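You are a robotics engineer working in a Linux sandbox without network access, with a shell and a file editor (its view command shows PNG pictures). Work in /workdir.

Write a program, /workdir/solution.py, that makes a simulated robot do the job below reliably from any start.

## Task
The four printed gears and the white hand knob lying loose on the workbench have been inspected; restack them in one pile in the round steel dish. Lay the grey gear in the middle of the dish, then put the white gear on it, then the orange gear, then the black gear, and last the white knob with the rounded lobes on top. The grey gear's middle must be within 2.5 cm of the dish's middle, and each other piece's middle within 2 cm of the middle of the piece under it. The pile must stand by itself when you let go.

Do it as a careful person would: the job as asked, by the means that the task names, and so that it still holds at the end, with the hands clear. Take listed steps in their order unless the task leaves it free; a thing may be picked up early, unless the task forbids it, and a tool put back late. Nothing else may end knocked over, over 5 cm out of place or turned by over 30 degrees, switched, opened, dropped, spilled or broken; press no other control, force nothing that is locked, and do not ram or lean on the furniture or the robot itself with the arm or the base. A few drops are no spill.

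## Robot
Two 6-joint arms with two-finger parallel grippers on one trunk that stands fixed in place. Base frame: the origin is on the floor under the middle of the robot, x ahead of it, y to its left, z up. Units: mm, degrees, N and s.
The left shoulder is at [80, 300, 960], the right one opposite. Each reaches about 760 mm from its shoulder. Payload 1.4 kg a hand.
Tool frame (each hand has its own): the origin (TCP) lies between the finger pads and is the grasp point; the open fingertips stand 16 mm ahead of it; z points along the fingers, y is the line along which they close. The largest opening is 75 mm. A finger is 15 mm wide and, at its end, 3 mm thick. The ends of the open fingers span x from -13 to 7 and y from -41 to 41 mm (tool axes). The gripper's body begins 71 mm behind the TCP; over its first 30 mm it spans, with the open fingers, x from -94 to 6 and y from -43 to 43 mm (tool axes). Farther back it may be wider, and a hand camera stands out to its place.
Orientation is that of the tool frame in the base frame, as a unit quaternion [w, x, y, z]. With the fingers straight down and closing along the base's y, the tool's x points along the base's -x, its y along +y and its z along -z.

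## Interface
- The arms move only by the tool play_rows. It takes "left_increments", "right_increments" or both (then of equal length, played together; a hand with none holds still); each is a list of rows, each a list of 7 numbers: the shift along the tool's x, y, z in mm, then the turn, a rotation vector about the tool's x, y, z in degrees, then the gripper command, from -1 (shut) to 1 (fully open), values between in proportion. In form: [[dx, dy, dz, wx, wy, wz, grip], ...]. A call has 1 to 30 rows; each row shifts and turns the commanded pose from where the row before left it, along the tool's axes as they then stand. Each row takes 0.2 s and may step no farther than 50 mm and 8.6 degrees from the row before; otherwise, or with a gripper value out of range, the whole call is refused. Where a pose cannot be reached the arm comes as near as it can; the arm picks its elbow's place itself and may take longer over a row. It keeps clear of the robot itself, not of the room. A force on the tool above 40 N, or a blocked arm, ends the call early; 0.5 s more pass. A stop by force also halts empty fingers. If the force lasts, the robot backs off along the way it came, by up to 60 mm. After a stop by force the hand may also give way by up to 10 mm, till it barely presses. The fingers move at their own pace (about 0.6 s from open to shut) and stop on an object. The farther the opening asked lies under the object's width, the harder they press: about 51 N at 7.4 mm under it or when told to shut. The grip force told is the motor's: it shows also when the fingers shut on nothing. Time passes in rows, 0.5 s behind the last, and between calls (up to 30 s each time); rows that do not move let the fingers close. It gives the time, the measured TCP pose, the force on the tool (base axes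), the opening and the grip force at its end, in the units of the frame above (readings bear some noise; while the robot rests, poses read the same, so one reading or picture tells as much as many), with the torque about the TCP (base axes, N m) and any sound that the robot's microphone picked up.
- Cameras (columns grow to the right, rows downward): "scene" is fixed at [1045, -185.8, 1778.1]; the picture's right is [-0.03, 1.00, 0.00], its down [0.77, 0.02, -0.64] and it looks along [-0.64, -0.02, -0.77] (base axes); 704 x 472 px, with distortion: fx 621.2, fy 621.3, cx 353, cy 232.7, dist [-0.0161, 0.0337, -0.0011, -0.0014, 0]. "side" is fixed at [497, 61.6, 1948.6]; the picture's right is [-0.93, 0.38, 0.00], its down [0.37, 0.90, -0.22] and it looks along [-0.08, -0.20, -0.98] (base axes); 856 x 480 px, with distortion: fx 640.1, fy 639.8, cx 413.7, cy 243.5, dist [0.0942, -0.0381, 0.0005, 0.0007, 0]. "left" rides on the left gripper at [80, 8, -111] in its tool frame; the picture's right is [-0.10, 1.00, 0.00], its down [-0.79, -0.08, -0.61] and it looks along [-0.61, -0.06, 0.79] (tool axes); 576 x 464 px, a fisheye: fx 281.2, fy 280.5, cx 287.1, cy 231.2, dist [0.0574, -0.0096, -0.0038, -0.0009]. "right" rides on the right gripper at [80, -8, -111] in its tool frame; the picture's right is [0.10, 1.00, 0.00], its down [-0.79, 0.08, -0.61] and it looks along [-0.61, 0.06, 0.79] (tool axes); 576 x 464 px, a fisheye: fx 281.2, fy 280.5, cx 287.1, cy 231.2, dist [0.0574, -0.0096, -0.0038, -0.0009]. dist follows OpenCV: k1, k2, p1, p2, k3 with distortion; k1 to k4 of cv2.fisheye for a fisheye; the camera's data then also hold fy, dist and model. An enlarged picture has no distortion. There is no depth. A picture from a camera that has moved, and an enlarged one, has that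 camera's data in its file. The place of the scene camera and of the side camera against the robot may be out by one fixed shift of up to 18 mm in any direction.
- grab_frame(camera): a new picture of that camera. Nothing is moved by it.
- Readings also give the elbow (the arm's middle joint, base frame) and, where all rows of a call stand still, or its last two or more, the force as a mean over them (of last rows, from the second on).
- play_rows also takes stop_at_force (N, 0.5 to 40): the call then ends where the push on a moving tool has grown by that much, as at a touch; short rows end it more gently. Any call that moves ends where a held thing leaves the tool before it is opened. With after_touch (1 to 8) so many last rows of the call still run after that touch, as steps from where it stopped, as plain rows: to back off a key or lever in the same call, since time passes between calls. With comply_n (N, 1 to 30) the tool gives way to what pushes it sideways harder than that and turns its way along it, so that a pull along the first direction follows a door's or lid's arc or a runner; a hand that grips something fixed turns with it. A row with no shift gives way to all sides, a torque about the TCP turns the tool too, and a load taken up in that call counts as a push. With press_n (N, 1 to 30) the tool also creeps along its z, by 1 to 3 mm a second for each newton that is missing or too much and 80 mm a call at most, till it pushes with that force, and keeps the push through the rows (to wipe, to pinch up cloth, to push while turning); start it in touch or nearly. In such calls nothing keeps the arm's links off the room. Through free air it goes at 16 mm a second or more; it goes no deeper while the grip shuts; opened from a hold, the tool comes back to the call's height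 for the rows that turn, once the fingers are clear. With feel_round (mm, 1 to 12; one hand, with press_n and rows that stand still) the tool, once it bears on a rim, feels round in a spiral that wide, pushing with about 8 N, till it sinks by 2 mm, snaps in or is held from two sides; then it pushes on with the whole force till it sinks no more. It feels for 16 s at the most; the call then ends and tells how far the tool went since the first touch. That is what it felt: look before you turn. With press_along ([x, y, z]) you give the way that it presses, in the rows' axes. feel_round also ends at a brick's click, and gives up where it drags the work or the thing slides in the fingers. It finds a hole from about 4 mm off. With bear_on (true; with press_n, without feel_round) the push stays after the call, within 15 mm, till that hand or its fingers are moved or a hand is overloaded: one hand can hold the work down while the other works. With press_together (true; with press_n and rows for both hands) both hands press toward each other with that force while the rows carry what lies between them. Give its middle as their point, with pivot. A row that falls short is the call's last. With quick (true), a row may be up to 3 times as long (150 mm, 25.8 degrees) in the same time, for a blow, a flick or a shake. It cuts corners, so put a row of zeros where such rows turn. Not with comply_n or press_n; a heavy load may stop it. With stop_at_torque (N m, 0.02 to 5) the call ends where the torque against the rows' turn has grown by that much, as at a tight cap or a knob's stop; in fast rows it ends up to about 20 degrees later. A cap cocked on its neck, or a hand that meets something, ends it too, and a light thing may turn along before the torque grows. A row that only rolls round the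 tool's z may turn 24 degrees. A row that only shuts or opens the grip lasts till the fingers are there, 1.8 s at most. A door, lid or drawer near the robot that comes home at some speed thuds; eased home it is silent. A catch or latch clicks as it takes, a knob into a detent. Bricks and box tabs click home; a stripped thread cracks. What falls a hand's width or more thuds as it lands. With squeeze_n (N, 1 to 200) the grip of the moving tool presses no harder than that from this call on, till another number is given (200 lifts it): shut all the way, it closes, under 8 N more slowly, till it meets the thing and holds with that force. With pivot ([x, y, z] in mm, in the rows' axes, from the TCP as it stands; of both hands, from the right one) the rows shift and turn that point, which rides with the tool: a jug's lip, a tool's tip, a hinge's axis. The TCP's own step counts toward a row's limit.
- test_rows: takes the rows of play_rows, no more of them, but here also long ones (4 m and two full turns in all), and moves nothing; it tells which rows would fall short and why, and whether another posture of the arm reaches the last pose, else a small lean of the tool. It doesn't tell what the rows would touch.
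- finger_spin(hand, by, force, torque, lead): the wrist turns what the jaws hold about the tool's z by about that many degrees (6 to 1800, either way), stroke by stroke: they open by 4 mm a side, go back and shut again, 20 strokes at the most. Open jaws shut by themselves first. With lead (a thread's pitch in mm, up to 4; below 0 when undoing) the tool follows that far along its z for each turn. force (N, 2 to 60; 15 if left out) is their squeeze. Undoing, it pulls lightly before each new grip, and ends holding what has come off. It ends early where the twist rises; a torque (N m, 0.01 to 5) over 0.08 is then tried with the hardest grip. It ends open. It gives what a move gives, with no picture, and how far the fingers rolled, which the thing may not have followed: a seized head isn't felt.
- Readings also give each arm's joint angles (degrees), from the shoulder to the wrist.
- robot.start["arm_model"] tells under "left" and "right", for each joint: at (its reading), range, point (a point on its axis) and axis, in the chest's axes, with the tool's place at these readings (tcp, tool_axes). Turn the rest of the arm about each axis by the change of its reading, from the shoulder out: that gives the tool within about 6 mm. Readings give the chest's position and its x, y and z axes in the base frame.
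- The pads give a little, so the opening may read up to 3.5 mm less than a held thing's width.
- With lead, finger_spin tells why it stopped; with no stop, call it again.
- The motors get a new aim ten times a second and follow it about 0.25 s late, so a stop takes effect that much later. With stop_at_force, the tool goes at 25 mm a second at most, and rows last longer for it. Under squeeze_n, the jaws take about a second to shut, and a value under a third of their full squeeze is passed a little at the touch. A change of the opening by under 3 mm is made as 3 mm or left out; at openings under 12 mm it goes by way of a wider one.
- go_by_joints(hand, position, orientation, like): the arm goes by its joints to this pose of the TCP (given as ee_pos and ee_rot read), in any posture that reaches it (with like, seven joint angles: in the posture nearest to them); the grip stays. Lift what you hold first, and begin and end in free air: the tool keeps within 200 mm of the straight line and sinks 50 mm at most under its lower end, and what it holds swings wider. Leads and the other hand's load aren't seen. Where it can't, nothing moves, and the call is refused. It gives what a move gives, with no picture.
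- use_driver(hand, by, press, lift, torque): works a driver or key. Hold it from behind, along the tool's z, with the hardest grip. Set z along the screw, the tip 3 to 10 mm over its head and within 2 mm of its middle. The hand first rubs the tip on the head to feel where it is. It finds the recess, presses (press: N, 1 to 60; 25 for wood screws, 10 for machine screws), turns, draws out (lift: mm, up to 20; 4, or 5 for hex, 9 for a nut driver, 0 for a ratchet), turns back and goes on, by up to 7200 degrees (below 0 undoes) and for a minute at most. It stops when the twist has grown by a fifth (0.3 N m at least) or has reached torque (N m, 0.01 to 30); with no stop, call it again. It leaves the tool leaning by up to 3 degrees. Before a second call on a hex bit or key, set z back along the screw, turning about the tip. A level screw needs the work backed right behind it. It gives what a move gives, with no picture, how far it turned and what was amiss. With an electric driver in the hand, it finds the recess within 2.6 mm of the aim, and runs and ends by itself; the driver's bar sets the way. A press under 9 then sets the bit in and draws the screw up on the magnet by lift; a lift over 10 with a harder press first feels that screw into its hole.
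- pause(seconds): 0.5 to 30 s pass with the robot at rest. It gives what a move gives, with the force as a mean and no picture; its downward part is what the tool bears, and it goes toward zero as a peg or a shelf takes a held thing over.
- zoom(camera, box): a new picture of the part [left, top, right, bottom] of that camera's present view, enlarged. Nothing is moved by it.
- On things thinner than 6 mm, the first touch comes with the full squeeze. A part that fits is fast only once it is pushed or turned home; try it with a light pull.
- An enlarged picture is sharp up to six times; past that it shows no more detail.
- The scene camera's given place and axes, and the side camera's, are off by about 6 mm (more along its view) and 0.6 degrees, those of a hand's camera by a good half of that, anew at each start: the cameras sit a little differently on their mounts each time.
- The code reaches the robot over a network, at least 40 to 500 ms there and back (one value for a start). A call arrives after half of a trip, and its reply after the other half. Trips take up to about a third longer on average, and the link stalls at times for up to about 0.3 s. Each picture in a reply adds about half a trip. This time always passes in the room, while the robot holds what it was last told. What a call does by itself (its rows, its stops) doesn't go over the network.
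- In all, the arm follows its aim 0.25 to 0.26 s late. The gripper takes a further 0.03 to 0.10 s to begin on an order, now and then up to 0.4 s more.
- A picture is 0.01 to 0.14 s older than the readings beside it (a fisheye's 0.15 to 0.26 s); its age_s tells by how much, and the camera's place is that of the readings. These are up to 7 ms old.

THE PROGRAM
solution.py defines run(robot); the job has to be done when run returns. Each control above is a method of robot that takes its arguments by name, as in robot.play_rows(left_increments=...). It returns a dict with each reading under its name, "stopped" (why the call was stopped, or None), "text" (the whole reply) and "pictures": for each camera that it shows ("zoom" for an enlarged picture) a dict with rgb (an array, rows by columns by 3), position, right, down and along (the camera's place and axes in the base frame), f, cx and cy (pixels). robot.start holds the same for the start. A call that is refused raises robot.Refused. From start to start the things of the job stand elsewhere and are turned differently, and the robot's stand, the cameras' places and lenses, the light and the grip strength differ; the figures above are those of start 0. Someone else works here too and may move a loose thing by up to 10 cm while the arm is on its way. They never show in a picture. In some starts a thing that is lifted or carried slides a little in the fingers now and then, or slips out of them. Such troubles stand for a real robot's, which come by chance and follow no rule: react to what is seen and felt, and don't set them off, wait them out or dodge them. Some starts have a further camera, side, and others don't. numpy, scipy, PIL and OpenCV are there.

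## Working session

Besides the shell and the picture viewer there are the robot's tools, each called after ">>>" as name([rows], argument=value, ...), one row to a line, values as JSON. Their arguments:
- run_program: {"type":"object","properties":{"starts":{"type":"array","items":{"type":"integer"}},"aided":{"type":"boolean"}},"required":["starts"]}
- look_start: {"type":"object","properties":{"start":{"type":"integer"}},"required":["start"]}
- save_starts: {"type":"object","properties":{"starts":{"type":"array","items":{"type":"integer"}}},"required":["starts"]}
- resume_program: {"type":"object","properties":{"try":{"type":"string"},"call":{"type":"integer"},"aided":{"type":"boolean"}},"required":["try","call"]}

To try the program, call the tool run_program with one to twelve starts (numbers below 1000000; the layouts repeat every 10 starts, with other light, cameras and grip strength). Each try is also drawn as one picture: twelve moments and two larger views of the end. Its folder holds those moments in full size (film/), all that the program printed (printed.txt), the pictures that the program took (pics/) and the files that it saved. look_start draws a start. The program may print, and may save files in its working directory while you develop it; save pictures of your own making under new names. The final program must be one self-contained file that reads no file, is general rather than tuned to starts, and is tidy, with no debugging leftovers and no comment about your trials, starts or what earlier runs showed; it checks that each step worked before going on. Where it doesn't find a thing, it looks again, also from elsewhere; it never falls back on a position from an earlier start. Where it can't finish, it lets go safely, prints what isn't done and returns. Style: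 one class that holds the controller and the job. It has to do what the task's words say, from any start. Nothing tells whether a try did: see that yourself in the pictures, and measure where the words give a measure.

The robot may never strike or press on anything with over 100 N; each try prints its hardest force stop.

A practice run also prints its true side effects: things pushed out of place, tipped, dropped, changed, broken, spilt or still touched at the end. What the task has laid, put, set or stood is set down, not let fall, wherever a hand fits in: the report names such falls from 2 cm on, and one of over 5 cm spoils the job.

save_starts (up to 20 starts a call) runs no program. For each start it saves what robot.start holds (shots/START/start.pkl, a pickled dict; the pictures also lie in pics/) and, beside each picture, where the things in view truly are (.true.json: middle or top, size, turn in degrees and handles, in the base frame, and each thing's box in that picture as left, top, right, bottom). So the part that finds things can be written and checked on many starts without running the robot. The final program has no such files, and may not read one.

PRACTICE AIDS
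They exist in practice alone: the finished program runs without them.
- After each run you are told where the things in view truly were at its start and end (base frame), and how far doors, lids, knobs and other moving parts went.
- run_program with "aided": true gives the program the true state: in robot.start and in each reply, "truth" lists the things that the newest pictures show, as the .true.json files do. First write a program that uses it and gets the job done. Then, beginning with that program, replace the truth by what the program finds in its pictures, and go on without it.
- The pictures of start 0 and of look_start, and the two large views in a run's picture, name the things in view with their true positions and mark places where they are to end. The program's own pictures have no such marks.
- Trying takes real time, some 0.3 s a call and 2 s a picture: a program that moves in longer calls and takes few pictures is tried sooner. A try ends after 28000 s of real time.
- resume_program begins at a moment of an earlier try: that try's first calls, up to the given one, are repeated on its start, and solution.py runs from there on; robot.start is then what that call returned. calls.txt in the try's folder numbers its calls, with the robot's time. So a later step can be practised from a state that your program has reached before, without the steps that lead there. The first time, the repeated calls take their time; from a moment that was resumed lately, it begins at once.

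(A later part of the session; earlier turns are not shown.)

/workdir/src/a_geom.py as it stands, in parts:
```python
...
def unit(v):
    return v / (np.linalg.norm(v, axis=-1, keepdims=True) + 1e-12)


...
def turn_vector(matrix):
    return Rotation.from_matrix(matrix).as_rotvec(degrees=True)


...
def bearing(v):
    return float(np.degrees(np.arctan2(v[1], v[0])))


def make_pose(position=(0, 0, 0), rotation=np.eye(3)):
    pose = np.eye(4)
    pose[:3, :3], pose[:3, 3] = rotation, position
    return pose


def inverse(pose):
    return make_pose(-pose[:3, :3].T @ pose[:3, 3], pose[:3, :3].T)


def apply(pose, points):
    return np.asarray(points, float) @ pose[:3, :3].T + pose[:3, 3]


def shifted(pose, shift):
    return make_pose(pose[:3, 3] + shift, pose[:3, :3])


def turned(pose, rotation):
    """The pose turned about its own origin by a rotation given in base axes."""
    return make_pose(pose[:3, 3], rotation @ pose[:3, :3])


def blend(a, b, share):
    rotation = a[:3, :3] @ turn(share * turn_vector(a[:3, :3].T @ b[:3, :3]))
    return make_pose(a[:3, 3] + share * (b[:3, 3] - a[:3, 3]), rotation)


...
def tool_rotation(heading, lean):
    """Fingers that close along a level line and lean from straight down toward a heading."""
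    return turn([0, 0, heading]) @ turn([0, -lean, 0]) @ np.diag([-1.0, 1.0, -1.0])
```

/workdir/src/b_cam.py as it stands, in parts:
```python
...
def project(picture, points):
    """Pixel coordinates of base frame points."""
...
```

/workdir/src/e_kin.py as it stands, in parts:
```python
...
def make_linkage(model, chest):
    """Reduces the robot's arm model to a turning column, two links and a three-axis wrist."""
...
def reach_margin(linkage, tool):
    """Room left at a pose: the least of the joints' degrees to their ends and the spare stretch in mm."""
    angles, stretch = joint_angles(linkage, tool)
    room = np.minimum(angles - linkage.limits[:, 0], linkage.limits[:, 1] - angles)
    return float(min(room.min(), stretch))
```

View /workdir/v/m.png

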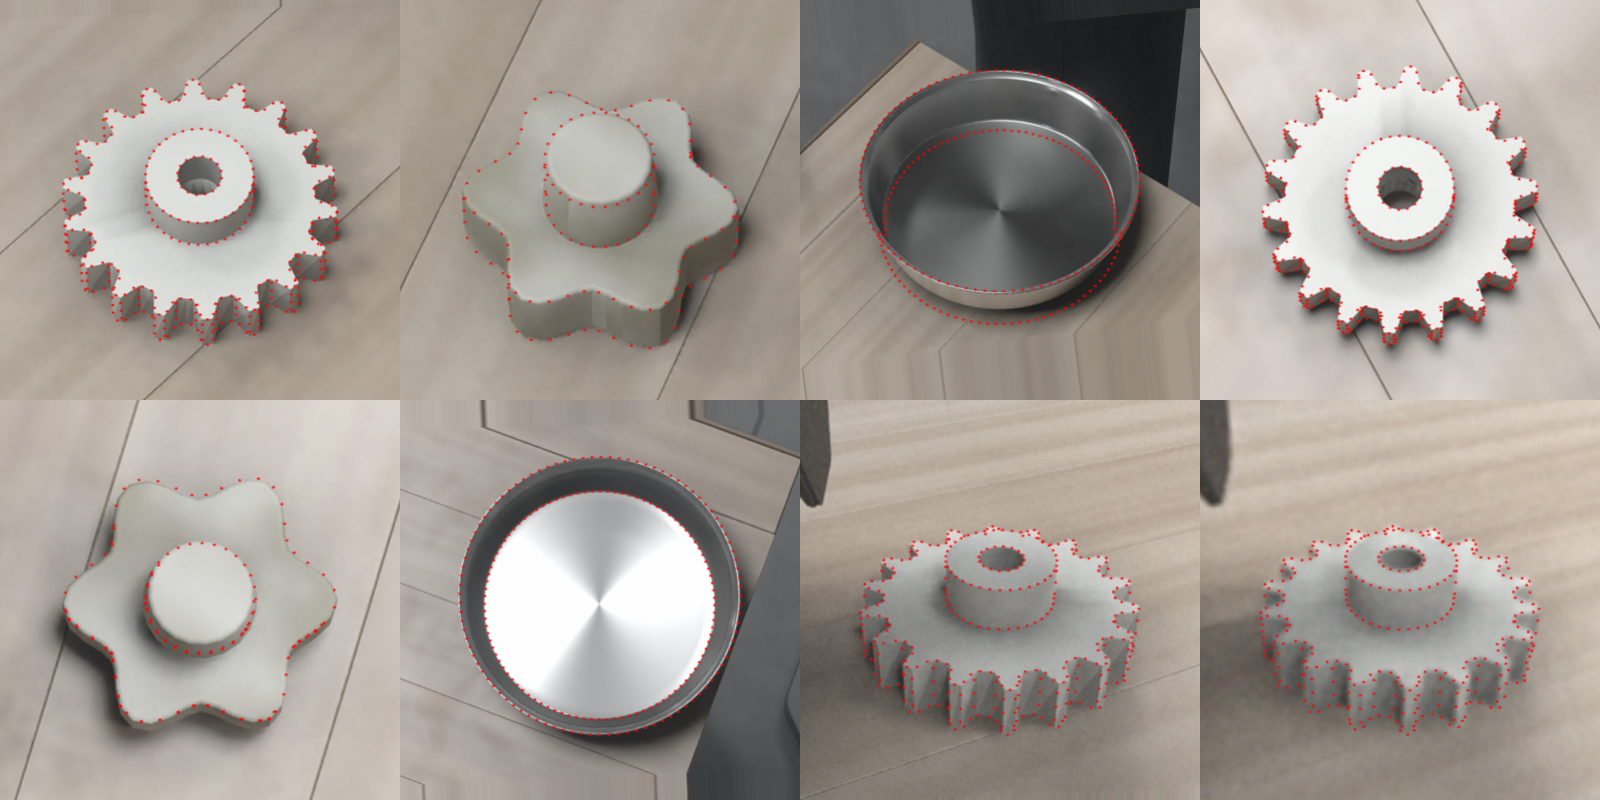

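```bash
cd /workdir; cat > exp_base.py <<'E'
import pickle
np.set_printoptions(precision=1,suppress=True,linewidth=200)
class X:
    def __init__(s,robot):
        s.r=robot;s.last=robot.start;s.log=[];s.moves=[]
        ch=make_pose(s.last['chest position'],np.array(s.last['chest axes']).T)
        s.L={h:make_linkage(s.last['arm_model'][h],ch) for h in('left','right')}
        s.cmd={h:s.read(h) for h in s.L};s.g={h:1 for h in s.L}
        s.mount={}
        for h in s.L:
            p=s.last['pictures'][h];s.mount[h]=(p,s.read(h))
    def read(s,h):
        q=s.last[h+'_ee_rot'];return make_pose(s.last[h+'_ee_pos'],Rotation.from_quat([*q[1:],q[0]]).as_matrix())
    def go(s,h,T,step=25,extra=0,**kw):
        A=s.cmd[h];n=int(max(1,np.ceil(np.linalg.norm(T[:3,3]-A[:3,3])/step),np.ceil(np.linalg.norm(turn_vector(A[:3,:3].T@T[:3,:3]))/6)))
        rows=[];P=A
        for i in range(n):
            Q=blend(A,T,(i+1)/n);D=inverse(P)@Q;rows.append([float(x) for x in [*D[:3,3],*turn_vector(D[:3,:3]),s.g[h]]]);P=Q
        rows+=[[0,0,0,0,0,0,s.g[h]]]*extra
        s.last=s.r.play_rows(**{h+'_increments':rows},**kw);s.cmd[h]=T
        s.moves.append((h,T,s.read(h),s.last[h+'_ft_force']))
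        if s.last['stopped']: print('STOP',s.last['stopped'])
    def settle(s,h,T,n=3):
        for i in range(n):
            R=s.read(h);s.go(h,turned(shifted(s.cmd[h],T[:3,3]-R[:3,3]),T[:3,:3]@R[:3,:3].T));print(s.read(h)[:3,3]-T[:3,3],end=' ')
        print()
    def zoom(s,cam,c,half,tag):
        p=s.r.start['pictures'][cam]
        if cam in s.L: c=apply(s.mount[cam][1]@inverse(s.read(cam)),c)
        uv=project(p,c);w=half*p['f']/np.linalg.norm(c-p['position']);H,W=p['rgb'].shape[:2]
        box=[int(max(0,uv[0]-w)),int(max(0,uv[1]-w)),int(min(W,uv[0]+w)),int(min(H,uv[1]+w))]
        try: pic=s.r.zoom(camera=cam,box=box)['pictures']['zoom']
        except s.r.Refused as e: print('refused',e);return
        s.log.append(dict(tag=tag,cam=cam,pic=pic,tool=s.read(cam) if cam in s.L else None,gap=s.last.get(cam+'_finger_gap'),cmd=s.cmd.get(cam)));return pic
    def grab(s,cam,tag):
        pic=s.r.grab_frame(camera=cam)['pictures'][cam]
        s.log.append(dict(tag=tag,cam=cam,pic=pic,tool=s.read(cam) if cam in s.L else None,gap=s.last.get(cam+'_finger_gap'),cmd=s.cmd.get(cam)));return pic
    def save(s): pickle.dump(dict(log=s.log,moves=s.moves,truth=s.r.start['truth']),open('data.pkl','wb'))
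E
cat > exp1.py <<'E'
def run(robot):
    s=X(robot);tr=dict(zip(['grey','dish','white','orange','black','knob'],robot.start['truth']))
    C={k:np.array(t['centre']) for k,t in tr.items()}
    park={}
    for h,y in (('left',1),('right',-1)):
        T=s.cmd[h].copy();T[2,3]=1015;s.go(h,T);park[h]=make_pose([300,y*480,1030],tool_rotation(y*35,15));s.go(h,park[h])
    s.grab('scene','all')
    for k in C: s.zoom('scene',C[k],120 if k=='dish' else 65,k)
    for h in s.L:
        used=False
        for k in C:
            d={a:np.linalg.norm((C[k]-s.L[a].column)[:2]) for a in s.L}
            if d[h]>min(d.values())+60: continue
            v=C[k]-s.L[h].column;v[2]=0;az=bearing(v);z=1000 if k=='dish' else 985
            for lean,back in [(l,5) for l in range(15,50,5)]+[(45,b) for b in range(10,100,5)]:
                p=C[k]-back*unit(v);T=make_pose([p[0],p[1],z],tool_rotation(az,lean))
                if reach_margin(s.L[h],T)>8:break
            s.go(h,T);print(h,k,lean,s.read(h)[:3,3]-T[:3,3],end=' ');s.settle(h,T)
            if k=='dish': s.grab(h,k)
            else: s.zoom(h,C[k],58,k)
            if not used and k in('white','knob','orange'):
                used=True
                for g in (1,-1,0.1):
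                    s.g[h]=g;s.go(h,s.cmd[h],extra=2);s.zoom(h,s.read(h)[:3,3],55,'fingers')
                s.g[h]=1
        s.go(h,park[h])
    s.save()
E
cat src/[a-e]_*.py exp_base.py exp1.py > solution.py
```

```text
(no output)
```

>>> run_program(starts=[0,1,2,3,4,5,6,7,8,9,11,13], aided=true)

```text
start 0: the program ran to its end; ended at 77 s after 65 calls; force stops 0; side effects: none; picture: runs/003_start0/film.png
truly, at the start (base frame, mm): printed gear middle [505.0, -297.0, 931.0], turned -49.0 degrees; scrap dish middle [419.0, -115.0, 941.0], turned 35.0 degrees; printed gear middle [565.0, -186.0, 931.0], turned -4.0 degrees; printed gear middle [501.0, 27.0, 931.0], turned -47.0 degrees; printed gear middle [669.0, -433.0, 931.0], turned 29.0 degrees; printed knob middle [593.0, -1.0, 934.0], turned -57.0 degrees; top bench drawer middle [631.0, -260.0, 743.0], slid to 0.0 (shut 0.0, open 380.0); middle bench drawer middle [631.0, -260.0, 603.0], slid to 0.0 (shut 0.0, open 380.0)
truly, at the end (base frame, mm): printed gear middle [552.0, -318.0, 931.0], turned -48.0 degrees; scrap dish middle [419.0, -115.0, 941.0], turned 35.0 degrees; printed gear middle [565.0, -186.0, 931.0], turned -4.0 degrees; printed gear middle [501.0, 27.0, 931.0], turned -47.0 degrees; printed gear middle [669.0, -433.0, 931.0], turned 29.0 degrees; printed knob middle [593.0, -1.0, 934.0], turned -57.0 degrees
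truly, parts that move: top bench drawer slides from 0 (shut) to 380 (open) mm: 0 at the start, 0 to 0 on the way, 0 at the end; middle bench drawer slides from 0 (shut) to 380 (open) mm: 0 at the start, 0 to 0 on the way, 0 at the end; cleaner pump slides from 0 (shut) to 13 (open) mm: -0 at the start, -0 to -0 on the way, -0 at the end
left orange 25 [1.6 3.9 2.1] [-0. -0.  0.] [ 0.1 -0.5  0. ] [ 0.5 -1.4 -1.9] 
left knob 45 [-1.4 -0.2  2.1] [ 1.9 -1.7  0.8] [-0.2  0.8 -6.2] [-0.4  1.  -5.4] 
right grey 15 [1.  0.4 0.2] [0.7 0.6 0.7] [0.2 0.  0.2] [-0.3  0.  -0.4] 
right dish 15 [ 0.  -0.2 -5.8] [ 0.  -0.1  0.8] [0.  1.1 1.6] [ 0.9 -0.1  1.4] 
right white 25 [1.2 1.4 3. ] [-0.8 -0.5 -0.5] [-1.3 -0.6 -0.3] [0.5 0.  1.4] 
right orange 35 [-2.2 -0.   3.1] [0.5 0.8 3.5] [ 0.2 -0.4 -4.6] [ 0.9  0.1 -1.3] 
right black 45 [0.6 3.  6.9] [-1.8  1.8 -6.2] [ 2.4 -1.6 -2.9] [ 0.1 -1.1  2.9] 
right knob 45 [1.3 0.9 3.6] [ 0.2  0.3 -5.1] [ 0.5 -0.7 -6.8] [ 0.2 -0.9  1.4]

start 1: the program ran to its end; ended at 82 s after 65 calls; force stops 0; side effects: none; picture: runs/003_start1/film.png
truly, at the start (base frame, mm): printed gear middle [544.0, -22.0, 931.0], turned -89.0 degrees; scrap dish middle [411.0, 88.0, 941.0], turned -40.0 degrees; printed gear middle [600.0, 47.0, 931.0], turned 125.0 degrees; printed gear middle [565.0, 203.0, 931.0], turned -109.0 degrees; printed gear middle [709.0, -140.0, 931.0], turned -161.0 degrees; printed knob middle [680.0, 228.0, 934.0], turned 175.0 degrees; cross screwdriver middle [675.0, 67.0, 719.0], turned -47.0 degrees; top bench drawer middle [666.0, -13.0, 743.0], slid to 0.0 (shut 0.0, open 380.0)
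truly, at the end (base frame, mm): printed gear middle [544.0, -22.0, 931.0], turned -89.0 degrees; scrap dish middle [490.0, 135.0, 941.0], turned -43.0 degrees; printed gear middle [600.0, 47.0, 931.0], turned 125.0 degrees; printed gear middle [565.0, 203.0, 931.0], turned -109.0 degrees; printed gear middle [709.0, -140.0, 931.0], turned -161.0 degrees; printed knob middle [680.0, 228.0, 934.0], turned 175.0 degrees
truly, parts that move: top bench drawer slides from 0 (shut) to 380 (open) mm: 0 at the start, 0 to 0 on the way, 0 at the end; middle bench drawer slides from 0 (shut) to 380 (open) mm: 0 at the start, 0 to 0 on the way, 0 at the end; cleaner pump slides from 0 (shut) to 13 (open) mm: -0 at the start, -0 to -0 on the way, -0 at the end
left grey 40 [-0.   3.9 -0.4] [-0.  -1.   0.2] [-0.  -1.2  0.8] [-0.3 -1.6  0.9] 
left dish 15 [ 0.8 -3.  -9.8] [-1.2  2.3 -3.1] [-0.2  1.2  1. ] [0.1 0.2 1.6] 
left white 45 [-4.6  1.5 -2.5] [ 2.7 -1.6  1.7] [ 0.8 -0.8 -0.3] [ 0.9 -0.8 -0.3] 
left orange 25 [-1.5 -0.5 -2.8] [-0.7 -1.   1.4] [ 0.9 -0.2 -0.8] [ 1.2  0.4 -0.3] 
left knob 45 [-1.5 -2.3 -0.5] [ 0.4 -0.3  0.4] [ 0.6 -0.5  0.9] [0.6 0.8 0.5] 
right grey 35 [ 1.9 -4.4  1.5] [ 0.2 -0.   2.1] [-0.5  0.6  2.1] [-1.2  0.5  0.2] 
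right white 45 [ 2.5 -0.6  5.1] [ 1.1  0.5 -3.3] [ -1.6  -0.7 -12.2] [-0.7  0.  -2.3] 
right black 45 [0.8 1.4 4.5] [-1.6 -0.3  1.1] [ 0.6  0.3 -3.3] [ 0.1 -0.1 -3.5]

start 2: the program ran to its end; ended at 65 s after 60 calls; force stops 0; side effects: none; picture: runs/003_start2/film.png
truly, at the start (base frame, mm): printed gear middle [475.0, -361.0, 931.0], turned -71.0 degrees; scrap dish middle [391.0, -234.0, 941.0], turned -123.0 degrees; printed gear middle [585.0, -205.0, 931.0], turned 94.0 degrees; printed gear middle [453.0, -21.0, 931.0], turned 11.0 degrees; printed gear middle [651.0, -403.0, 931.0], turned -33.0 degrees; printed knob middle [553.0, -79.0, 934.0], turned -6.0 degrees; top bench drawer middle [595.0, -296.0, 743.0], slid to 0.0 (shut 0.0, open 380.0); middle bench drawer middle [595.0, -296.0, 603.0], slid to 0.0 (shut 0.0, open 380.0)
truly, at the end (base frame, mm): printed gear middle [475.0, -361.0, 931.0], turned -71.0 degrees; scrap dish middle [391.0, -234.0, 941.0], turned -123.0 degrees; printed gear middle [585.0, -205.0, 931.0], turned 94.0 degrees; printed gear middle [453.0, -21.0, 931.0], turned 11.0 degrees; printed gear middle [651.0, -403.0, 931.0], turned -33.0 degrees; printed knob middle [553.0, -79.0, 934.0], turned -6.0 degrees; pliers middle [494.0, -286.0, 712.0], turned -40.0 degrees; top bench drawer middle [595.0, -296.0, 743.0], slid to 0.0 (shut 0.0, open 380.0)
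truly, parts that move: top bench drawer slides from 0 (shut) to 380 (open) mm: 0 at the start, 0 to 0 on the way, 0 at the end; middle bench drawer slides from 0 (shut) to 380 (open) mm: 0 at the start, 0 to 0 on the way, 0 at the end; cleaner pump slides from 0 (shut) to 13 (open) mm: -0 at the start, -0 to -0 on the way, -0 at the end
left orange 25 [-0.6  2.8 -1.9] [ 0.2 -0.6  1. ] [ 0.3 -0.6  1.2] [ 0.2 -0.7  1. ] 
right grey 15 [-1.6 -1.5  3. ] [-1.1  0.5  0.7] [ 1.7 -0.1 -0.4] [ 1.5  0.5 -1.6] 
right dish 15 [ 2.8 -1.6 -1.5] [-0.8  0.7 -1.1] [-1.1  1.   0.3] [-2.3 -0.  -0.2] 
right white 30 [-0.6  2.8  3.8] [-0.4 -0.3  1. ] [-0.2 -0.3 -0.3] [ 0.3 -0.1 -0.4] 
right orange 20 [-0.5 -2.5  3.3] [0.3 0.2 0.3] [0.3 0.2 0.4] [ 0.5  0.9 -0.6] 
right black 45 [0.3 1.  5. ] [0.5 0.7 4. ] [ 0.   0.2 -0.4] [ 0.8 -0.5 -2.1] 
right knob 30 [-0.8 -0.8  5.2] [-0.   0.1 -1.2] [-0.  -0.2 -0.6] [0.9 0.5 0.9]

start 3: the program ran to its end; ended at 75 s after 54 calls; force stops 0; side effects: none; picture: runs/003_start3/film.png
truly, at the start (base frame, mm): printed gear middle [544.0, 165.0, 931.0], turned 146.0 degrees; scrap dish middle [479.0, 312.0, 941.0], turned 57.0 degrees; printed gear middle [697.0, 304.0, 931.0], turned 139.0 degrees; printed gear middle [559.0, 523.0, 931.0], turned 38.0 degrees; printed gear middle [672.0, 63.0, 931.0], turned -78.0 degrees; printed knob middle [617.0, 406.0, 934.0], turned 140.0 degrees
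truly, at the end (base frame, mm): printed gear middle [544.0, 165.0, 931.0], turned 146.0 degrees; scrap dish middle [478.0, 312.0, 941.0], turned 57.0 degrees; printed gear middle [697.0, 304.0, 931.0], turned 139.0 degrees; printed gear middle [559.0, 523.0, 931.0], turned 38.0 degrees; printed gear middle [672.0, 63.0, 931.0], turned -78.0 degrees; printed knob middle [617.0, 406.0, 934.0], turned 140.0 degrees
truly, parts that move: top bench drawer slides from 0 (shut) to 380 (open) mm: 0 at the start, 0 to 0 on the way, 0 at the end; middle bench drawer slides from 0 (shut) to 380 (open) mm: 0 at the start, 0 to 0 on the way, 0 at the end; cleaner pump slides from 0 (shut) to 13 (open) mm: -0 at the start, -0 to -0 on the way, -0 at the end
left grey 25 [0.1 2.9 2.8] [ 0.5  0.3 -0.1] [ 0.3 -0.3 -0.2] [-0.5 -0.6 -0.2] 
left dish 15 [ 1.4 -2.1 -4.5] [-1.  -0.1 -3.2] [-0.9  0.8  2.7] [-0.5  0.6  2.5] 
left white 45 [-2.   2.4  4.6] [-0.3  0.9  2. ] [-0.   0.6 -0.7] [ 1.1 -1.1 -1.3] 
left orange 30 [-0.3 -1.9  3. ] [0.1 0.1 0.8] [0.3 0.1 1.2] [-1.   0.2 -3.3] 
left black 45 [1.1 1.1 5.4] [ 0.3 -0.4 -0.3] [ -0.6  -0.5 -10.2] [-0.2  0.3  1.7] 
left knob 35 [-0.2 -1.   5.1] [0.2 0.3 2.1] [0.4 0.1 1.6] [-0.2 -0.2 -3.6] 
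right black 45 [ 2.1 -3.   1.3] [-0.8  0.7 -1.5] [-0.3  0.2 -1. ] [-0.3  1.1 -0.2]

start 4: the program ran to its end; ended at 83 s after 60 calls; force stops 0; side effects: none; picture: runs/003_start4/film.png
truly, at the start (base frame, mm): printed gear middle [487.0, -319.0, 931.0], turned 99.0 degrees; scrap dish middle [389.0, -151.0, 941.0], turned 124.0 degrees; printed gear middle [605.0, -278.0, 931.0], turned 102.0 degrees; printed gear middle [530.0, -21.0, 931.0], turned -62.0 degrees; printed gear middle [631.0, -419.0, 931.0], turned -46.0 degrees; printed knob middle [609.0, -91.0, 934.0], turned -31.0 degrees; top bench drawer middle [595.0, -296.0, 743.0], slid to 0.0 (shut 0.0, open 380.0); middle bench drawer middle [595.0, -296.0, 603.0], slid to 0.0 (shut 0.0, open 380.0)
truly, at the end (base frame, mm): printed gear middle [487.0, -319.0, 931.0], turned 99.0 degrees; scrap dish middle [389.0, -151.0, 941.0], turned 124.0 degrees; printed gear middle [605.0, -278.0, 931.0], turned 102.0 degrees; printed gear middle [530.0, -21.0, 931.0], turned -62.0 degrees; printed gear middle [631.0, -419.0, 931.0], turned -46.0 degrees; printed knob middle [609.0, -91.0, 934.0], turned -31.0 degrees; pliers middle [494.0, -286.0, 712.0], turned -40.0 degrees; top bench drawer middle [595.0, -296.0, 743.0], slid to 0.0 (shut 0.0, open 380.0)
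truly, parts that move: top bench drawer slides from 0 (shut) to 380 (open) mm: 0 at the start, 0 to 0 on the way, 0 at the end; middle bench drawer slides from 0 (shut) to 380 (open) mm: 0 at the start, 0 to 0 on the way, 0 at the end; cleaner pump slides from 0 (shut) to 13 (open) mm: -0 at the start, -0 to -0 on the way, -0 at the end
left orange 35 [-0.2  1.6 -4. ] [ 0.  -0.3 -0.6] [ 0.1 -1.2  0.8] [ 0.3 -0.2  0.6] 
right grey 15 [-0.7 -1.5  1.9] [ 0.3 -0.2  2. ] [-0.   0.4 -1.1] [ 0.1  0.3 -0.9] 
right dish 15 [ 2.8 -0.7 -1.9] [-0.3  0.5  0. ] [-1.5 -0.3 -0.1] [-1.1 -0.  -0.1] 
right white 30 [0.3 2.2 2.4] [-0.1  0.3  0.5] [-0.   0.4  0.9] [-0.8 -0.6 -5.7] 
right orange 30 [-0.1 -0.7  2.5] [ 0.4 -0.2  3.2] [-0.3  0.1 -4.5] [0.3 0.6 2.7] 
right black 40 [-1.5  2.   3.1] [-0.   0.8 -0.3] [1.2 0.2 0. ] [ 0.8 -1.   0.5] 
right knob 40 [-0.3 -0.9  4. ] [-0.1 -0.3 -0.2] [ 0.1 -0.3  0.1] [ 0.1 -0.3  0.2]

start 5: the program ran to its end; ended at 66 s after 60 calls; force stops 0; side effects: none; picture: runs/003_start5/film.png
truly, at the start (base frame, mm): printed gear middle [465.0, -371.0, 931.0], turned 54.0 degrees; scrap dish middle [362.0, -208.0, 941.0], turned -48.0 degrees; printed gear middle [556.0, -214.0, 931.0], turned 75.0 degrees; printed gear middle [545.0, 67.0, 931.0], turned 126.0 degrees; printed gear middle [677.0, -390.0, 931.0], turned 92.0 degrees; printed knob middle [533.0, -41.0, 934.0], turned 25.0 degrees; top bench drawer middle [595.0, -296.0, 743.0], slid to 0.0 (shut 0.0, open 380.0); middle bench drawer middle [595.0, -296.0, 603.0], slid to 0.0 (shut 0.0, open 380.0)
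truly, at the end (base frame, mm): printed gear middle [465.0, -371.0, 931.0], turned 54.0 degrees; scrap dish middle [362.0, -208.0, 941.0], turned -48.0 degrees; printed gear middle [556.0, -214.0, 931.0], turned 75.0 degrees; printed gear middle [545.0, 67.0, 931.0], turned 126.0 degrees; printed gear middle [677.0, -390.0, 931.0], turned 92.0 degrees; printed knob middle [533.0, -41.0, 934.0], turned 25.0 degrees; pliers middle [494.0, -286.0, 712.0], turned -40.0 degrees
truly, parts that move: top bench drawer slides from 0 (shut) to 380 (open) mm: 0 at the start, 0 to 0 on the way, 0 at the end; middle bench drawer slides from 0 (shut) to 380 (open) mm: 0 at the start, 0 to 0 on the way, 0 at the end; cleaner pump slides from 0 (shut) to 13 (open) mm: -0 at the start, -0 to -0 on the way, -0 at the end; desk lamp switch slides from 0 (shut) to 2 (open) mm: -0 at the start, -0 to -0 on the way, -0 at the end
left orange 30 [-0.6  2.1 -2.5] [ 1.2  0.2 -0.4] [1. 0. 0.] [-1.8  0.2 -1.1] 
left knob 40 [-2.9  1.4 -6.9] [ 2.7 -2.7  4. ] [ 1.  -0.7 -2.7] [-1.5  0.7 -2.6] 
right grey 15 [-3.7  1.2 -1.5] [ 1.7 -0.3  1.6] [ 1.1 -0.3  1.1] [-0.1 -0.7  0.2] 
right dish 15 [ 1.7  0.6 -2.5] [-1.9  0.5 -1. ] [-1.8 -0.2 -1. ] [-0.8  0.6  0.3] 
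right white 25 [-3.4  2.6  4.6] [ 0.  -0.8 -1. ] [ 1.5 -0.2 -0.3] [ 0.7 -0.6 -1. ] 
right black 45 [-6.1  1.   3.5] [ 3.5 -0.3 -0.4] [ 1.2  0.4 -3.4] [ 1.1  0.7 -3.6] 
right knob 30 [-0.4  0.8  0.6] [-0.3  0.   0.8] [0.3 0.3 0.9] [-0.1 -0.1  0.4]

start 6: the program ran to its end; ended at 87 s after 60 calls; force stops 0; side effects: none; picture: runs/003_start6/film.png
truly, at the start (base frame, mm): printed gear middle [481.0, -325.0, 931.0], turned -135.0 degrees; scrap dish middle [375.0, -208.0, 941.0], turned -137.0 degrees; printed gear middle [547.0, -275.0, 931.0], turned -23.0 degrees; printed gear middle [491.0, -78.0, 931.0], turned -6.0 degrees; printed gear middle [634.0, -455.0, 931.0], turned 93.0 degrees; printed knob middle [594.0, -49.0, 934.0], turned -132.0 degrees; top bench drawer middle [595.0, -296.0, 743.0], slid to 0.0 (shut 0.0, open 380.0); middle bench drawer middle [595.0, -296.0, 603.0], slid to 0.0 (shut 0.0, open 380.0)
truly, at the end (base frame, mm): printed gear middle [481.0, -325.0, 931.0], turned -135.0 degrees; scrap dish middle [375.0, -208.0, 941.0], turned -137.0 degrees; printed gear middle [547.0, -275.0, 931.0], turned -23.0 degrees; printed gear middle [491.0, -78.0, 931.0], turned -6.0 degrees; printed gear middle [634.0, -455.0, 931.0], turned 93.0 degrees; printed knob middle [594.0, -49.0, 934.0], turned -132.0 degrees; pliers middle [494.0, -286.0, 712.0], turned -40.0 degrees
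truly, parts that move: top bench drawer slides from 0 (shut) to 380 (open) mm: 0 at the start, 0 to 0 on the way, 0 at the end; middle bench drawer slides from 0 (shut) to 380 (open) mm: 0 at the start, 0 to 0 on the way, 0 at the end; cleaner pump slides from 0 (shut) to 13 (open) mm: -0 at the start, -0 to -0 on the way, -0 at the end; desk lamp switch slides from 0 (shut) to 2 (open) mm: -0 at the start, -0 to -0 on the way, -0 at the end
left knob 45 [-0.7  0.5 -0.8] [-1.6 -0.4 -0.1] [ 0.3 -0.9  0.7] [1.1 0.6 1.3] 
right grey 15 [-1.8  1.2  2.6] [ 1.2 -0.6 -0.7] [ 1.2 -0.1 -0.6] [ 1.1 -0.2 -0.6] 
right dish 15 [ 4.   0.9 -3.3] [0.1 0.3 0.9] [-0.9  0.2  0.5] [-2.5 -1.7  0.6] 
right white 20 [-4.5 -0.6  3.7] [ 0.8 -0.4 -1.4] [ 1.1  0.7 -0.2] [ 1.1 -0.4 -0.3] 
right orange 20 [ 0.5 -3.8  2. ] [ 0.7 -0.1  1.8] [0.2 0.4 1.2] [ 0.2  0.9 -2. ] 
right black 40 [-0.2  1.4  6.7] [ 0.2  0.4 -3.4] [ 0.4 -0.7  0.6] [ 1.1 -1.1 -3.5] 
right knob 40 [ 1.8 -0.2  6.2] [-0.4 -0.9 -3.8] [-0.3 -0.7 -2.9] [ 0.2 -0.2 -0.3]

start 7: the program ran to its end; ended at 73 s after 65 calls; force stops 0; side effects: none; picture: runs/003_start7/film.png
truly, at the start (base frame, mm): printed gear middle [554.0, -305.0, 931.0], turned -153.0 degrees; scrap dish middle [443.0, -159.0, 941.0], turned -54.0 degrees; printed gear middle [609.0, -244.0, 931.0], turned -46.0 degrees; printed gear middle [527.0, -36.0, 931.0], turned 112.0 degrees; printed gear middle [704.0, -374.0, 931.0], turned 157.0 degrees; printed knob middle [651.0, -28.0, 934.0], turned 47.0 degrees; top bench drawer middle [666.0, -296.0, 743.0], slid to 0.0 (shut 0.0, open 380.0)
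truly, at the end (base frame, mm): printed gear middle [554.0, -305.0, 931.0], turned -153.0 degrees; scrap dish middle [443.0, -159.0, 941.0], turned -54.0 degrees; printed gear middle [609.0, -244.0, 931.0], turned -46.0 degrees; printed gear middle [527.0, -36.0, 931.0], turned 112.0 degrees; printed gear middle [704.0, -374.0, 931.0], turned 157.0 degrees; printed knob middle [651.0, -28.0, 934.0], turned 47.0 degrees
truly, parts that move: top bench drawer slides from 0 (shut) to 380 (open) mm: 0 at the start, 0 to 0 on the way, 0 at the end; cleaner pump slides from 0 (shut) to 13 (open) mm: -0 at the start, -0 to -0 on the way, -0 at the end; middle bench drawer slides from 0 (shut) to 380 (open) mm: 0 at the start, 0 to 0 on the way, 0 at the end
left orange 40 [-1.6  4.1 -2.4] [ 1.1 -2.4  0.2] [-1.1 -0.6 -0.9] [-0.5  0.2 -0.6] 
left knob 45 [-4.7  0.2 -3. ] [ 3.3 -2.7  1.7] [ 0.   0.3 -8.8] [ 0.4  0.4 -1.5] 
right grey 20 [-1.3 -4.1  4.2] [-0.1  0.2  2.5] [-0.1  1.2 -1.2] [-0.1  0.9 -1.5] 
right dish 15 [ 2.9  0.6 -4. ] [-1.1 -0.5 -0.2] [-1.5 -0.7 -0.4] [-1.3 -0.6 -0.1] 
right white 35 [-3.8  1.   0.3] [1.9 0.7 1.4] [1.1 0.2 0.8] [ 1.1 -0.4  0.6] 
right orange 30 [-1.2 -1.7  3.1] [ 0.9 -0.2  0.2] [ 0.9 -0.   0.6] [-0.3 -0.  -1.5] 
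right black 45 [-0.5  0.2  6.3] [-0.   0.9 -4.9] [ 0.5  0.5 -1.3] [ 0.4  0.2 -1. ] 
right knob 45 [-1.8 -2.5  3.7] [ 0.7 -0.4 -0.6] [0.6 0.6 0.5] [ 1.  -0.8  0.3]

start 8: the program ran to its end; ended at 106 s after 65 calls; force stops 0; side effects: none; picture: runs/003_start8/film.png
truly, at the start (base frame, mm): printed gear middle [553.0, -346.0, 931.0], turned 123.0 degrees; scrap dish middle [461.0, -165.0, 941.0], turned -56.0 degrees; printed gear middle [665.0, -231.0, 931.0], turned 93.0 degrees; printed gear middle [542.0, 2.0, 931.0], turned 49.0 degrees; printed gear middle [645.0, -383.0, 931.0], turned 76.0 degrees; printed knob middle [634.0, -6.0, 934.0], turned 129.0 degrees; top bench drawer middle [666.0, -296.0, 743.0], slid to 0.0 (shut 0.0, open 380.0)
truly, at the end (base frame, mm): printed gear middle [553.0, -346.0, 931.0], turned 123.0 degrees; scrap dish middle [461.0, -165.0, 941.0], turned -56.0 degrees; printed gear middle [665.0, -231.0, 931.0], turned 93.0 degrees; printed gear middle [542.0, 2.0, 931.0], turned 49.0 degrees; printed gear middle [645.0, -383.0, 931.0], turned 76.0 degrees; printed knob middle [634.0, -6.0, 934.0], turned 129.0 degrees
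truly, parts that move: top bench drawer slides from 0 (shut) to 380 (open) mm: 0 at the start, 0 to 0 on the way, 0 at the end; cleaner pump slides from 0 (shut) to 13 (open) mm: -0 at the start, -0 to -0 on the way, -0 at the end; middle bench drawer slides from 0 (shut) to 380 (open) mm: 0 at the start, 0 to 0 on the way, 0 at the end
left orange 35 [0.6 1.  0.5] [-0.1  0.3 -0.2] [ 0.1 -0.1  0.4] [ 0.1 -0.2  0.5] 
left knob 45 [-2.  -2.6  2.5] [-0.2  0.2 -0.8] [-0.3  0.3 -1.1] [ 1.2  0.3 -4.6] 
right grey 20 [-2.7 -1.9  4. ] [ 1.4  0.8 -0.4] [ 1.3  0.3 -0.1] [-1.4  0.4 -8.6] 
right dish 15 [ 2.6 -0.3 -6.1] [-1.4 -0.5  0.8] [-1.  -0.2  1.2] [-0.9 -0.1  1.3] 
right white 45 [-2.   0.6  4. ] [1.8 0.1 3.7] [ -1.2  -0.7 -11.9] [1.8 1.9 9.9] 
right orange 35 [ 1.1 -0.2  5.8] [ 0.  -0.8 -0.4] [ 0.1 -0.3 -7.4] [-0.3 -0.4 -6.2] 
right black 40 [-0.1  2.5  5.5] [0.7 0.1 1.4] [-0.3 -0.3 -1.5] [ 0.4 -1.3 -4.1] 
right knob 45 [-1.6  2.6  6.4] [-0.8  0.7  0.1] [-0.5 -0.4 -1.3] [  0.9  -0.  -10.1]

start 9: the program ran to its end; ended at 90 s after 65 calls; force stops 0; side effects: none; picture: runs/003_start9/film.png
truly, at the start (base frame, mm): printed gear middle [524.0, -353.0, 931.0], turned -23.0 degrees; scrap dish middle [392.0, -142.0, 941.0], turned 45.0 degrees; printed gear middle [602.0, -252.0, 931.0], turned -71.0 degrees; printed gear middle [468.0, -33.0, 931.0], turned 137.0 degrees; printed gear middle [654.0, -425.0, 931.0], turned 111.0 degrees; printed knob middle [580.0, -16.0, 934.0], turned 10.0 degrees; pliers middle [494.0, -286.0, 712.0], turned -40.0 degrees; top bench drawer middle [595.0, -296.0, 743.0], slid to 0.0 (shut 0.0, open 380.0); middle bench drawer middle [595.0, -296.0, 603.0], slid to 0.0 (shut 0.0, open 380.0)
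truly, at the end (base frame, mm): printed gear middle [524.0, -353.0, 931.0], turned -23.0 degrees; scrap dish middle [392.0, -142.0, 941.0], turned 45.0 degrees; printed gear middle [602.0, -252.0, 931.0], turned -71.0 degrees; printed gear middle [526.0, -75.0, 931.0], turned 132.0 degrees; printed gear middle [654.0, -425.0, 931.0], turned 111.0 degrees; printed knob middle [580.0, -16.0, 934.0], turned 10.0 degrees; pliers middle [494.0, -286.0, 712.0], turned -40.0 degrees; top bench drawer middle [595.0, -296.0, 743.0], slid to 0.0 (shut 0.0, open 380.0)
truly, parts that move: top bench drawer slides from 0 (shut) to 380 (open) mm: 0 at the start, 0 to 0 on the way, 0 at the end; middle bench drawer slides from 0 (shut) to 380 (open) mm: 0 at the start, 0 to 0 on the way, 0 at the end; cleaner pump slides from 0 (shut) to 13 (open) mm: -0 at the start, -0 to -0 on the way, -0 at the end; desk lamp switch slides from 0 (shut) to 2 (open) mm: -0 at the start, -0 to -0 on the way, -0 at the end
left orange 30 [-0.6  4.  -3.9] [ 0.7 -0.4  0. ] [-0.1 -1.5  0.6] [ 0.4 -1.   0.5] 
left knob 45 [-3.5 -1.1 -1.5] [ 2.6 -0.5  1.5] [ 1.  -0.2 -2.4] [ 0.4  0.6 -3.5] 
right grey 15 [-1.5 -1.6  4.5] [ 0.7  0.7 -0.6] [ 0.6  0.2 -0.5] [ 0.3  0.3 -0.5] 
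right dish 15 [-0.1  1.6 -2.5] [ 0.5  0.  -1.3] [-0.2  0.5 -0.1] [-0.1  0.1  1. ] 
right white 30 [-0.6 -0.7  3.7] [1.1 0.  0.8] [0.2 0.4 1. ] [ 0.8  0.  -2. ] 
right orange 20 [ 0.3 -0.4  3.9] [ 0.2 -0.9 -0.7] [-0.5  0.3 -1. ] [ 0.5 -0.1 -1.4] 
right black 45 [-2.7  3.6  2.8] [ 2.2 -0.   1.1] [ 1.6 -1.3 -0.7] [-0.9 -0.6 -3.3] 
right knob 40 [-0.3 -1.5  4.5] [-0.   0.7  0.2] [0.3 0.3 0.4] [ 0.4 -0.8 -0.2]

start 11: the program ran to its end; ended at 76 s after 65 calls; force stops 0; side effects: none; picture: runs/003_start11/film.png
truly, at the start (base frame, mm): printed gear middle [544.0, -22.0, 931.0], turned -89.0 degrees; scrap dish middle [411.0, 88.0, 941.0], turned -40.0 degrees; printed gear middle [600.0, 47.0, 931.0], turned 125.0 degrees; printed gear middle [565.0, 203.0, 931.0], turned -109.0 degrees; printed gear middle [709.0, -140.0, 931.0], turned -161.0 degrees; printed knob middle [680.0, 228.0, 934.0], turned 175.0 degrees; cross screwdriver middle [675.0, 67.0, 719.0], turned -47.0 degrees; top bench drawer middle [666.0, -13.0, 743.0], slid to 0.0 (shut 0.0, open 380.0)
truly, at the end (base frame, mm): printed gear middle [544.0, -22.0, 931.0], turned -89.0 degrees; scrap dish middle [411.0, 88.0, 941.0], turned -40.0 degrees; printed gear middle [600.0, 47.0, 931.0], turned 125.0 degrees; printed gear middle [565.0, 203.0, 931.0], turned -109.0 degrees; printed gear middle [709.0, -140.0, 931.0], turned -161.0 degrees; printed knob middle [680.0, 228.0, 934.0], turned 175.0 degrees
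truly, parts that move: top bench drawer slides from 0 (shut) to 380 (open) mm: 0 at the start, 0 to 0 on the way, 0 at the end; middle bench drawer slides from 0 (shut) to 380 (open) mm: 0 at the start, 0 to 0 on the way, 0 at the end; cleaner pump slides from 0 (shut) to 13 (open) mm: -0 at the start, -0 to -0 on the way, -0 at the end
left grey 40 [-2.6  2.2  3.2] [ 1.2 -0.6 -0.2] [ 0.4 -1.3  0.5] [ 0.7 -0.8  0.7] 
left dish 15 [ 2.3 -3.1 -5. ] [-2.1  1.5  0.1] [-1.6  1.3  1.3] [-0.6  0.6  5.5] 
left white 45 [-1.5 -2.3  3. ] [ 0.   0.1 -0.2] [ 1.2 -0.1 -2.7] [ 0.1  0.3 -5.2] 
left orange 25 [ 2.1 -2.   2.6] [-0.8  0.7 -9.4] [-0.7  0.8 -1.2] [ 0.6 -0.   9. ] 
left knob 45 [-2.5 -1.6  3.9] [0.7 0.8 0.2] [0.8 0.1 0.3] [-0.1 -0.6 -0.4] 
right grey 35 [ 0.7 -3.1  3.6] [0.3 0.7 0.2] [ 0.3  0.5 -0.1] [ 0.1 -0.  -1.7] 
right white 45 [-0.3 -1.1 -3. ] [2.6 0.1 7.7] [ -1.5  -1.6 -11.6] [-1.1  0.8 -3.5] 
right black 45 [-1.9  0.3  6. ] [0.2 0.9 1. ] [0.8 0.8 0.2] [-0.8 -0.1 -2.3]

start 13: the program ran to its end; ended at 73 s after 54 calls; force stops 0; side effects: none; picture: runs/003_start13/film.png
truly, at the start (base frame, mm): printed gear middle [544.0, 165.0, 931.0], turned 146.0 degrees; scrap dish middle [479.0, 312.0, 941.0], turned 57.0 degrees; printed gear middle [697.0, 304.0, 931.0], turned 139.0 degrees; printed gear middle [559.0, 523.0, 931.0], turned 38.0 degrees; printed gear middle [672.0, 63.0, 931.0], turned -78.0 degrees; printed knob middle [617.0, 406.0, 934.0], turned 140.0 degrees
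truly, at the end (base frame, mm): printed gear middle [544.0, 165.0, 931.0], turned 146.0 degrees; scrap dish middle [477.0, 315.0, 941.0], turned 58.0 degrees; printed gear middle [697.0, 304.0, 931.0], turned 139.0 degrees; printed gear middle [559.0, 523.0, 931.0], turned 38.0 degrees; printed gear middle [672.0, 63.0, 931.0], turned -78.0 degrees; printed knob middle [617.0, 406.0, 934.0], turned 140.0 degrees
truly, parts that move: top bench drawer slides from 0 (shut) to 380 (open) mm: 0 at the start, 0 to 0 on the way, 0 at the end; middle bench drawer slides from 0 (shut) to 380 (open) mm: 0 at the start, 0 to 0 on the way, 0 at the end; cleaner pump slides from 0 (shut) to 13 (open) mm: -0 at the start, -0 to -0 on the way, -0 at the end
left grey 25 [-0.5  1.6  3.9] [-0.5  0.2  1.5] [ 0.4  0.4 -1.6] [ 0.1  0.3 -1.1] 
left dish 15 [ 3.9 -0.6 -3.3] [-1.7  0.   0.1] [-1.8 -0.1 -0.3] [-1.9  0.3 -0.4] 
left white 45 [-2.9  2.3  3.7] [ 0.4  0.2 -0.7] [ 2.2 -0.9  1.7] [ -0.3  -0.8 -13.5] 
left orange 35 [ 0.5 -0.7 -2.9] [-0.4  0.1 -2.9] [ 0.2  0.5 -2. ] [0.6 0.3 2. ] 
left black 45 [-0.   1.4  4.7] [0.6 0.1 2.5] [ 0.7 -0.2  1.2] [ -1.5   0.2 -12. ] 
left knob 35 [-0.2 -1.2  3. ] [-0.4  0.   2.1] [ 0.6  0.3 -0.3] [-0.9 -0.2 -0.9] 
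right black 45 [ 0.9 -2.8  0. ] [-0.6 -0.2 -1.3] [0.8 1.  1. ] [ 0.2  0.4 -7.2]
```

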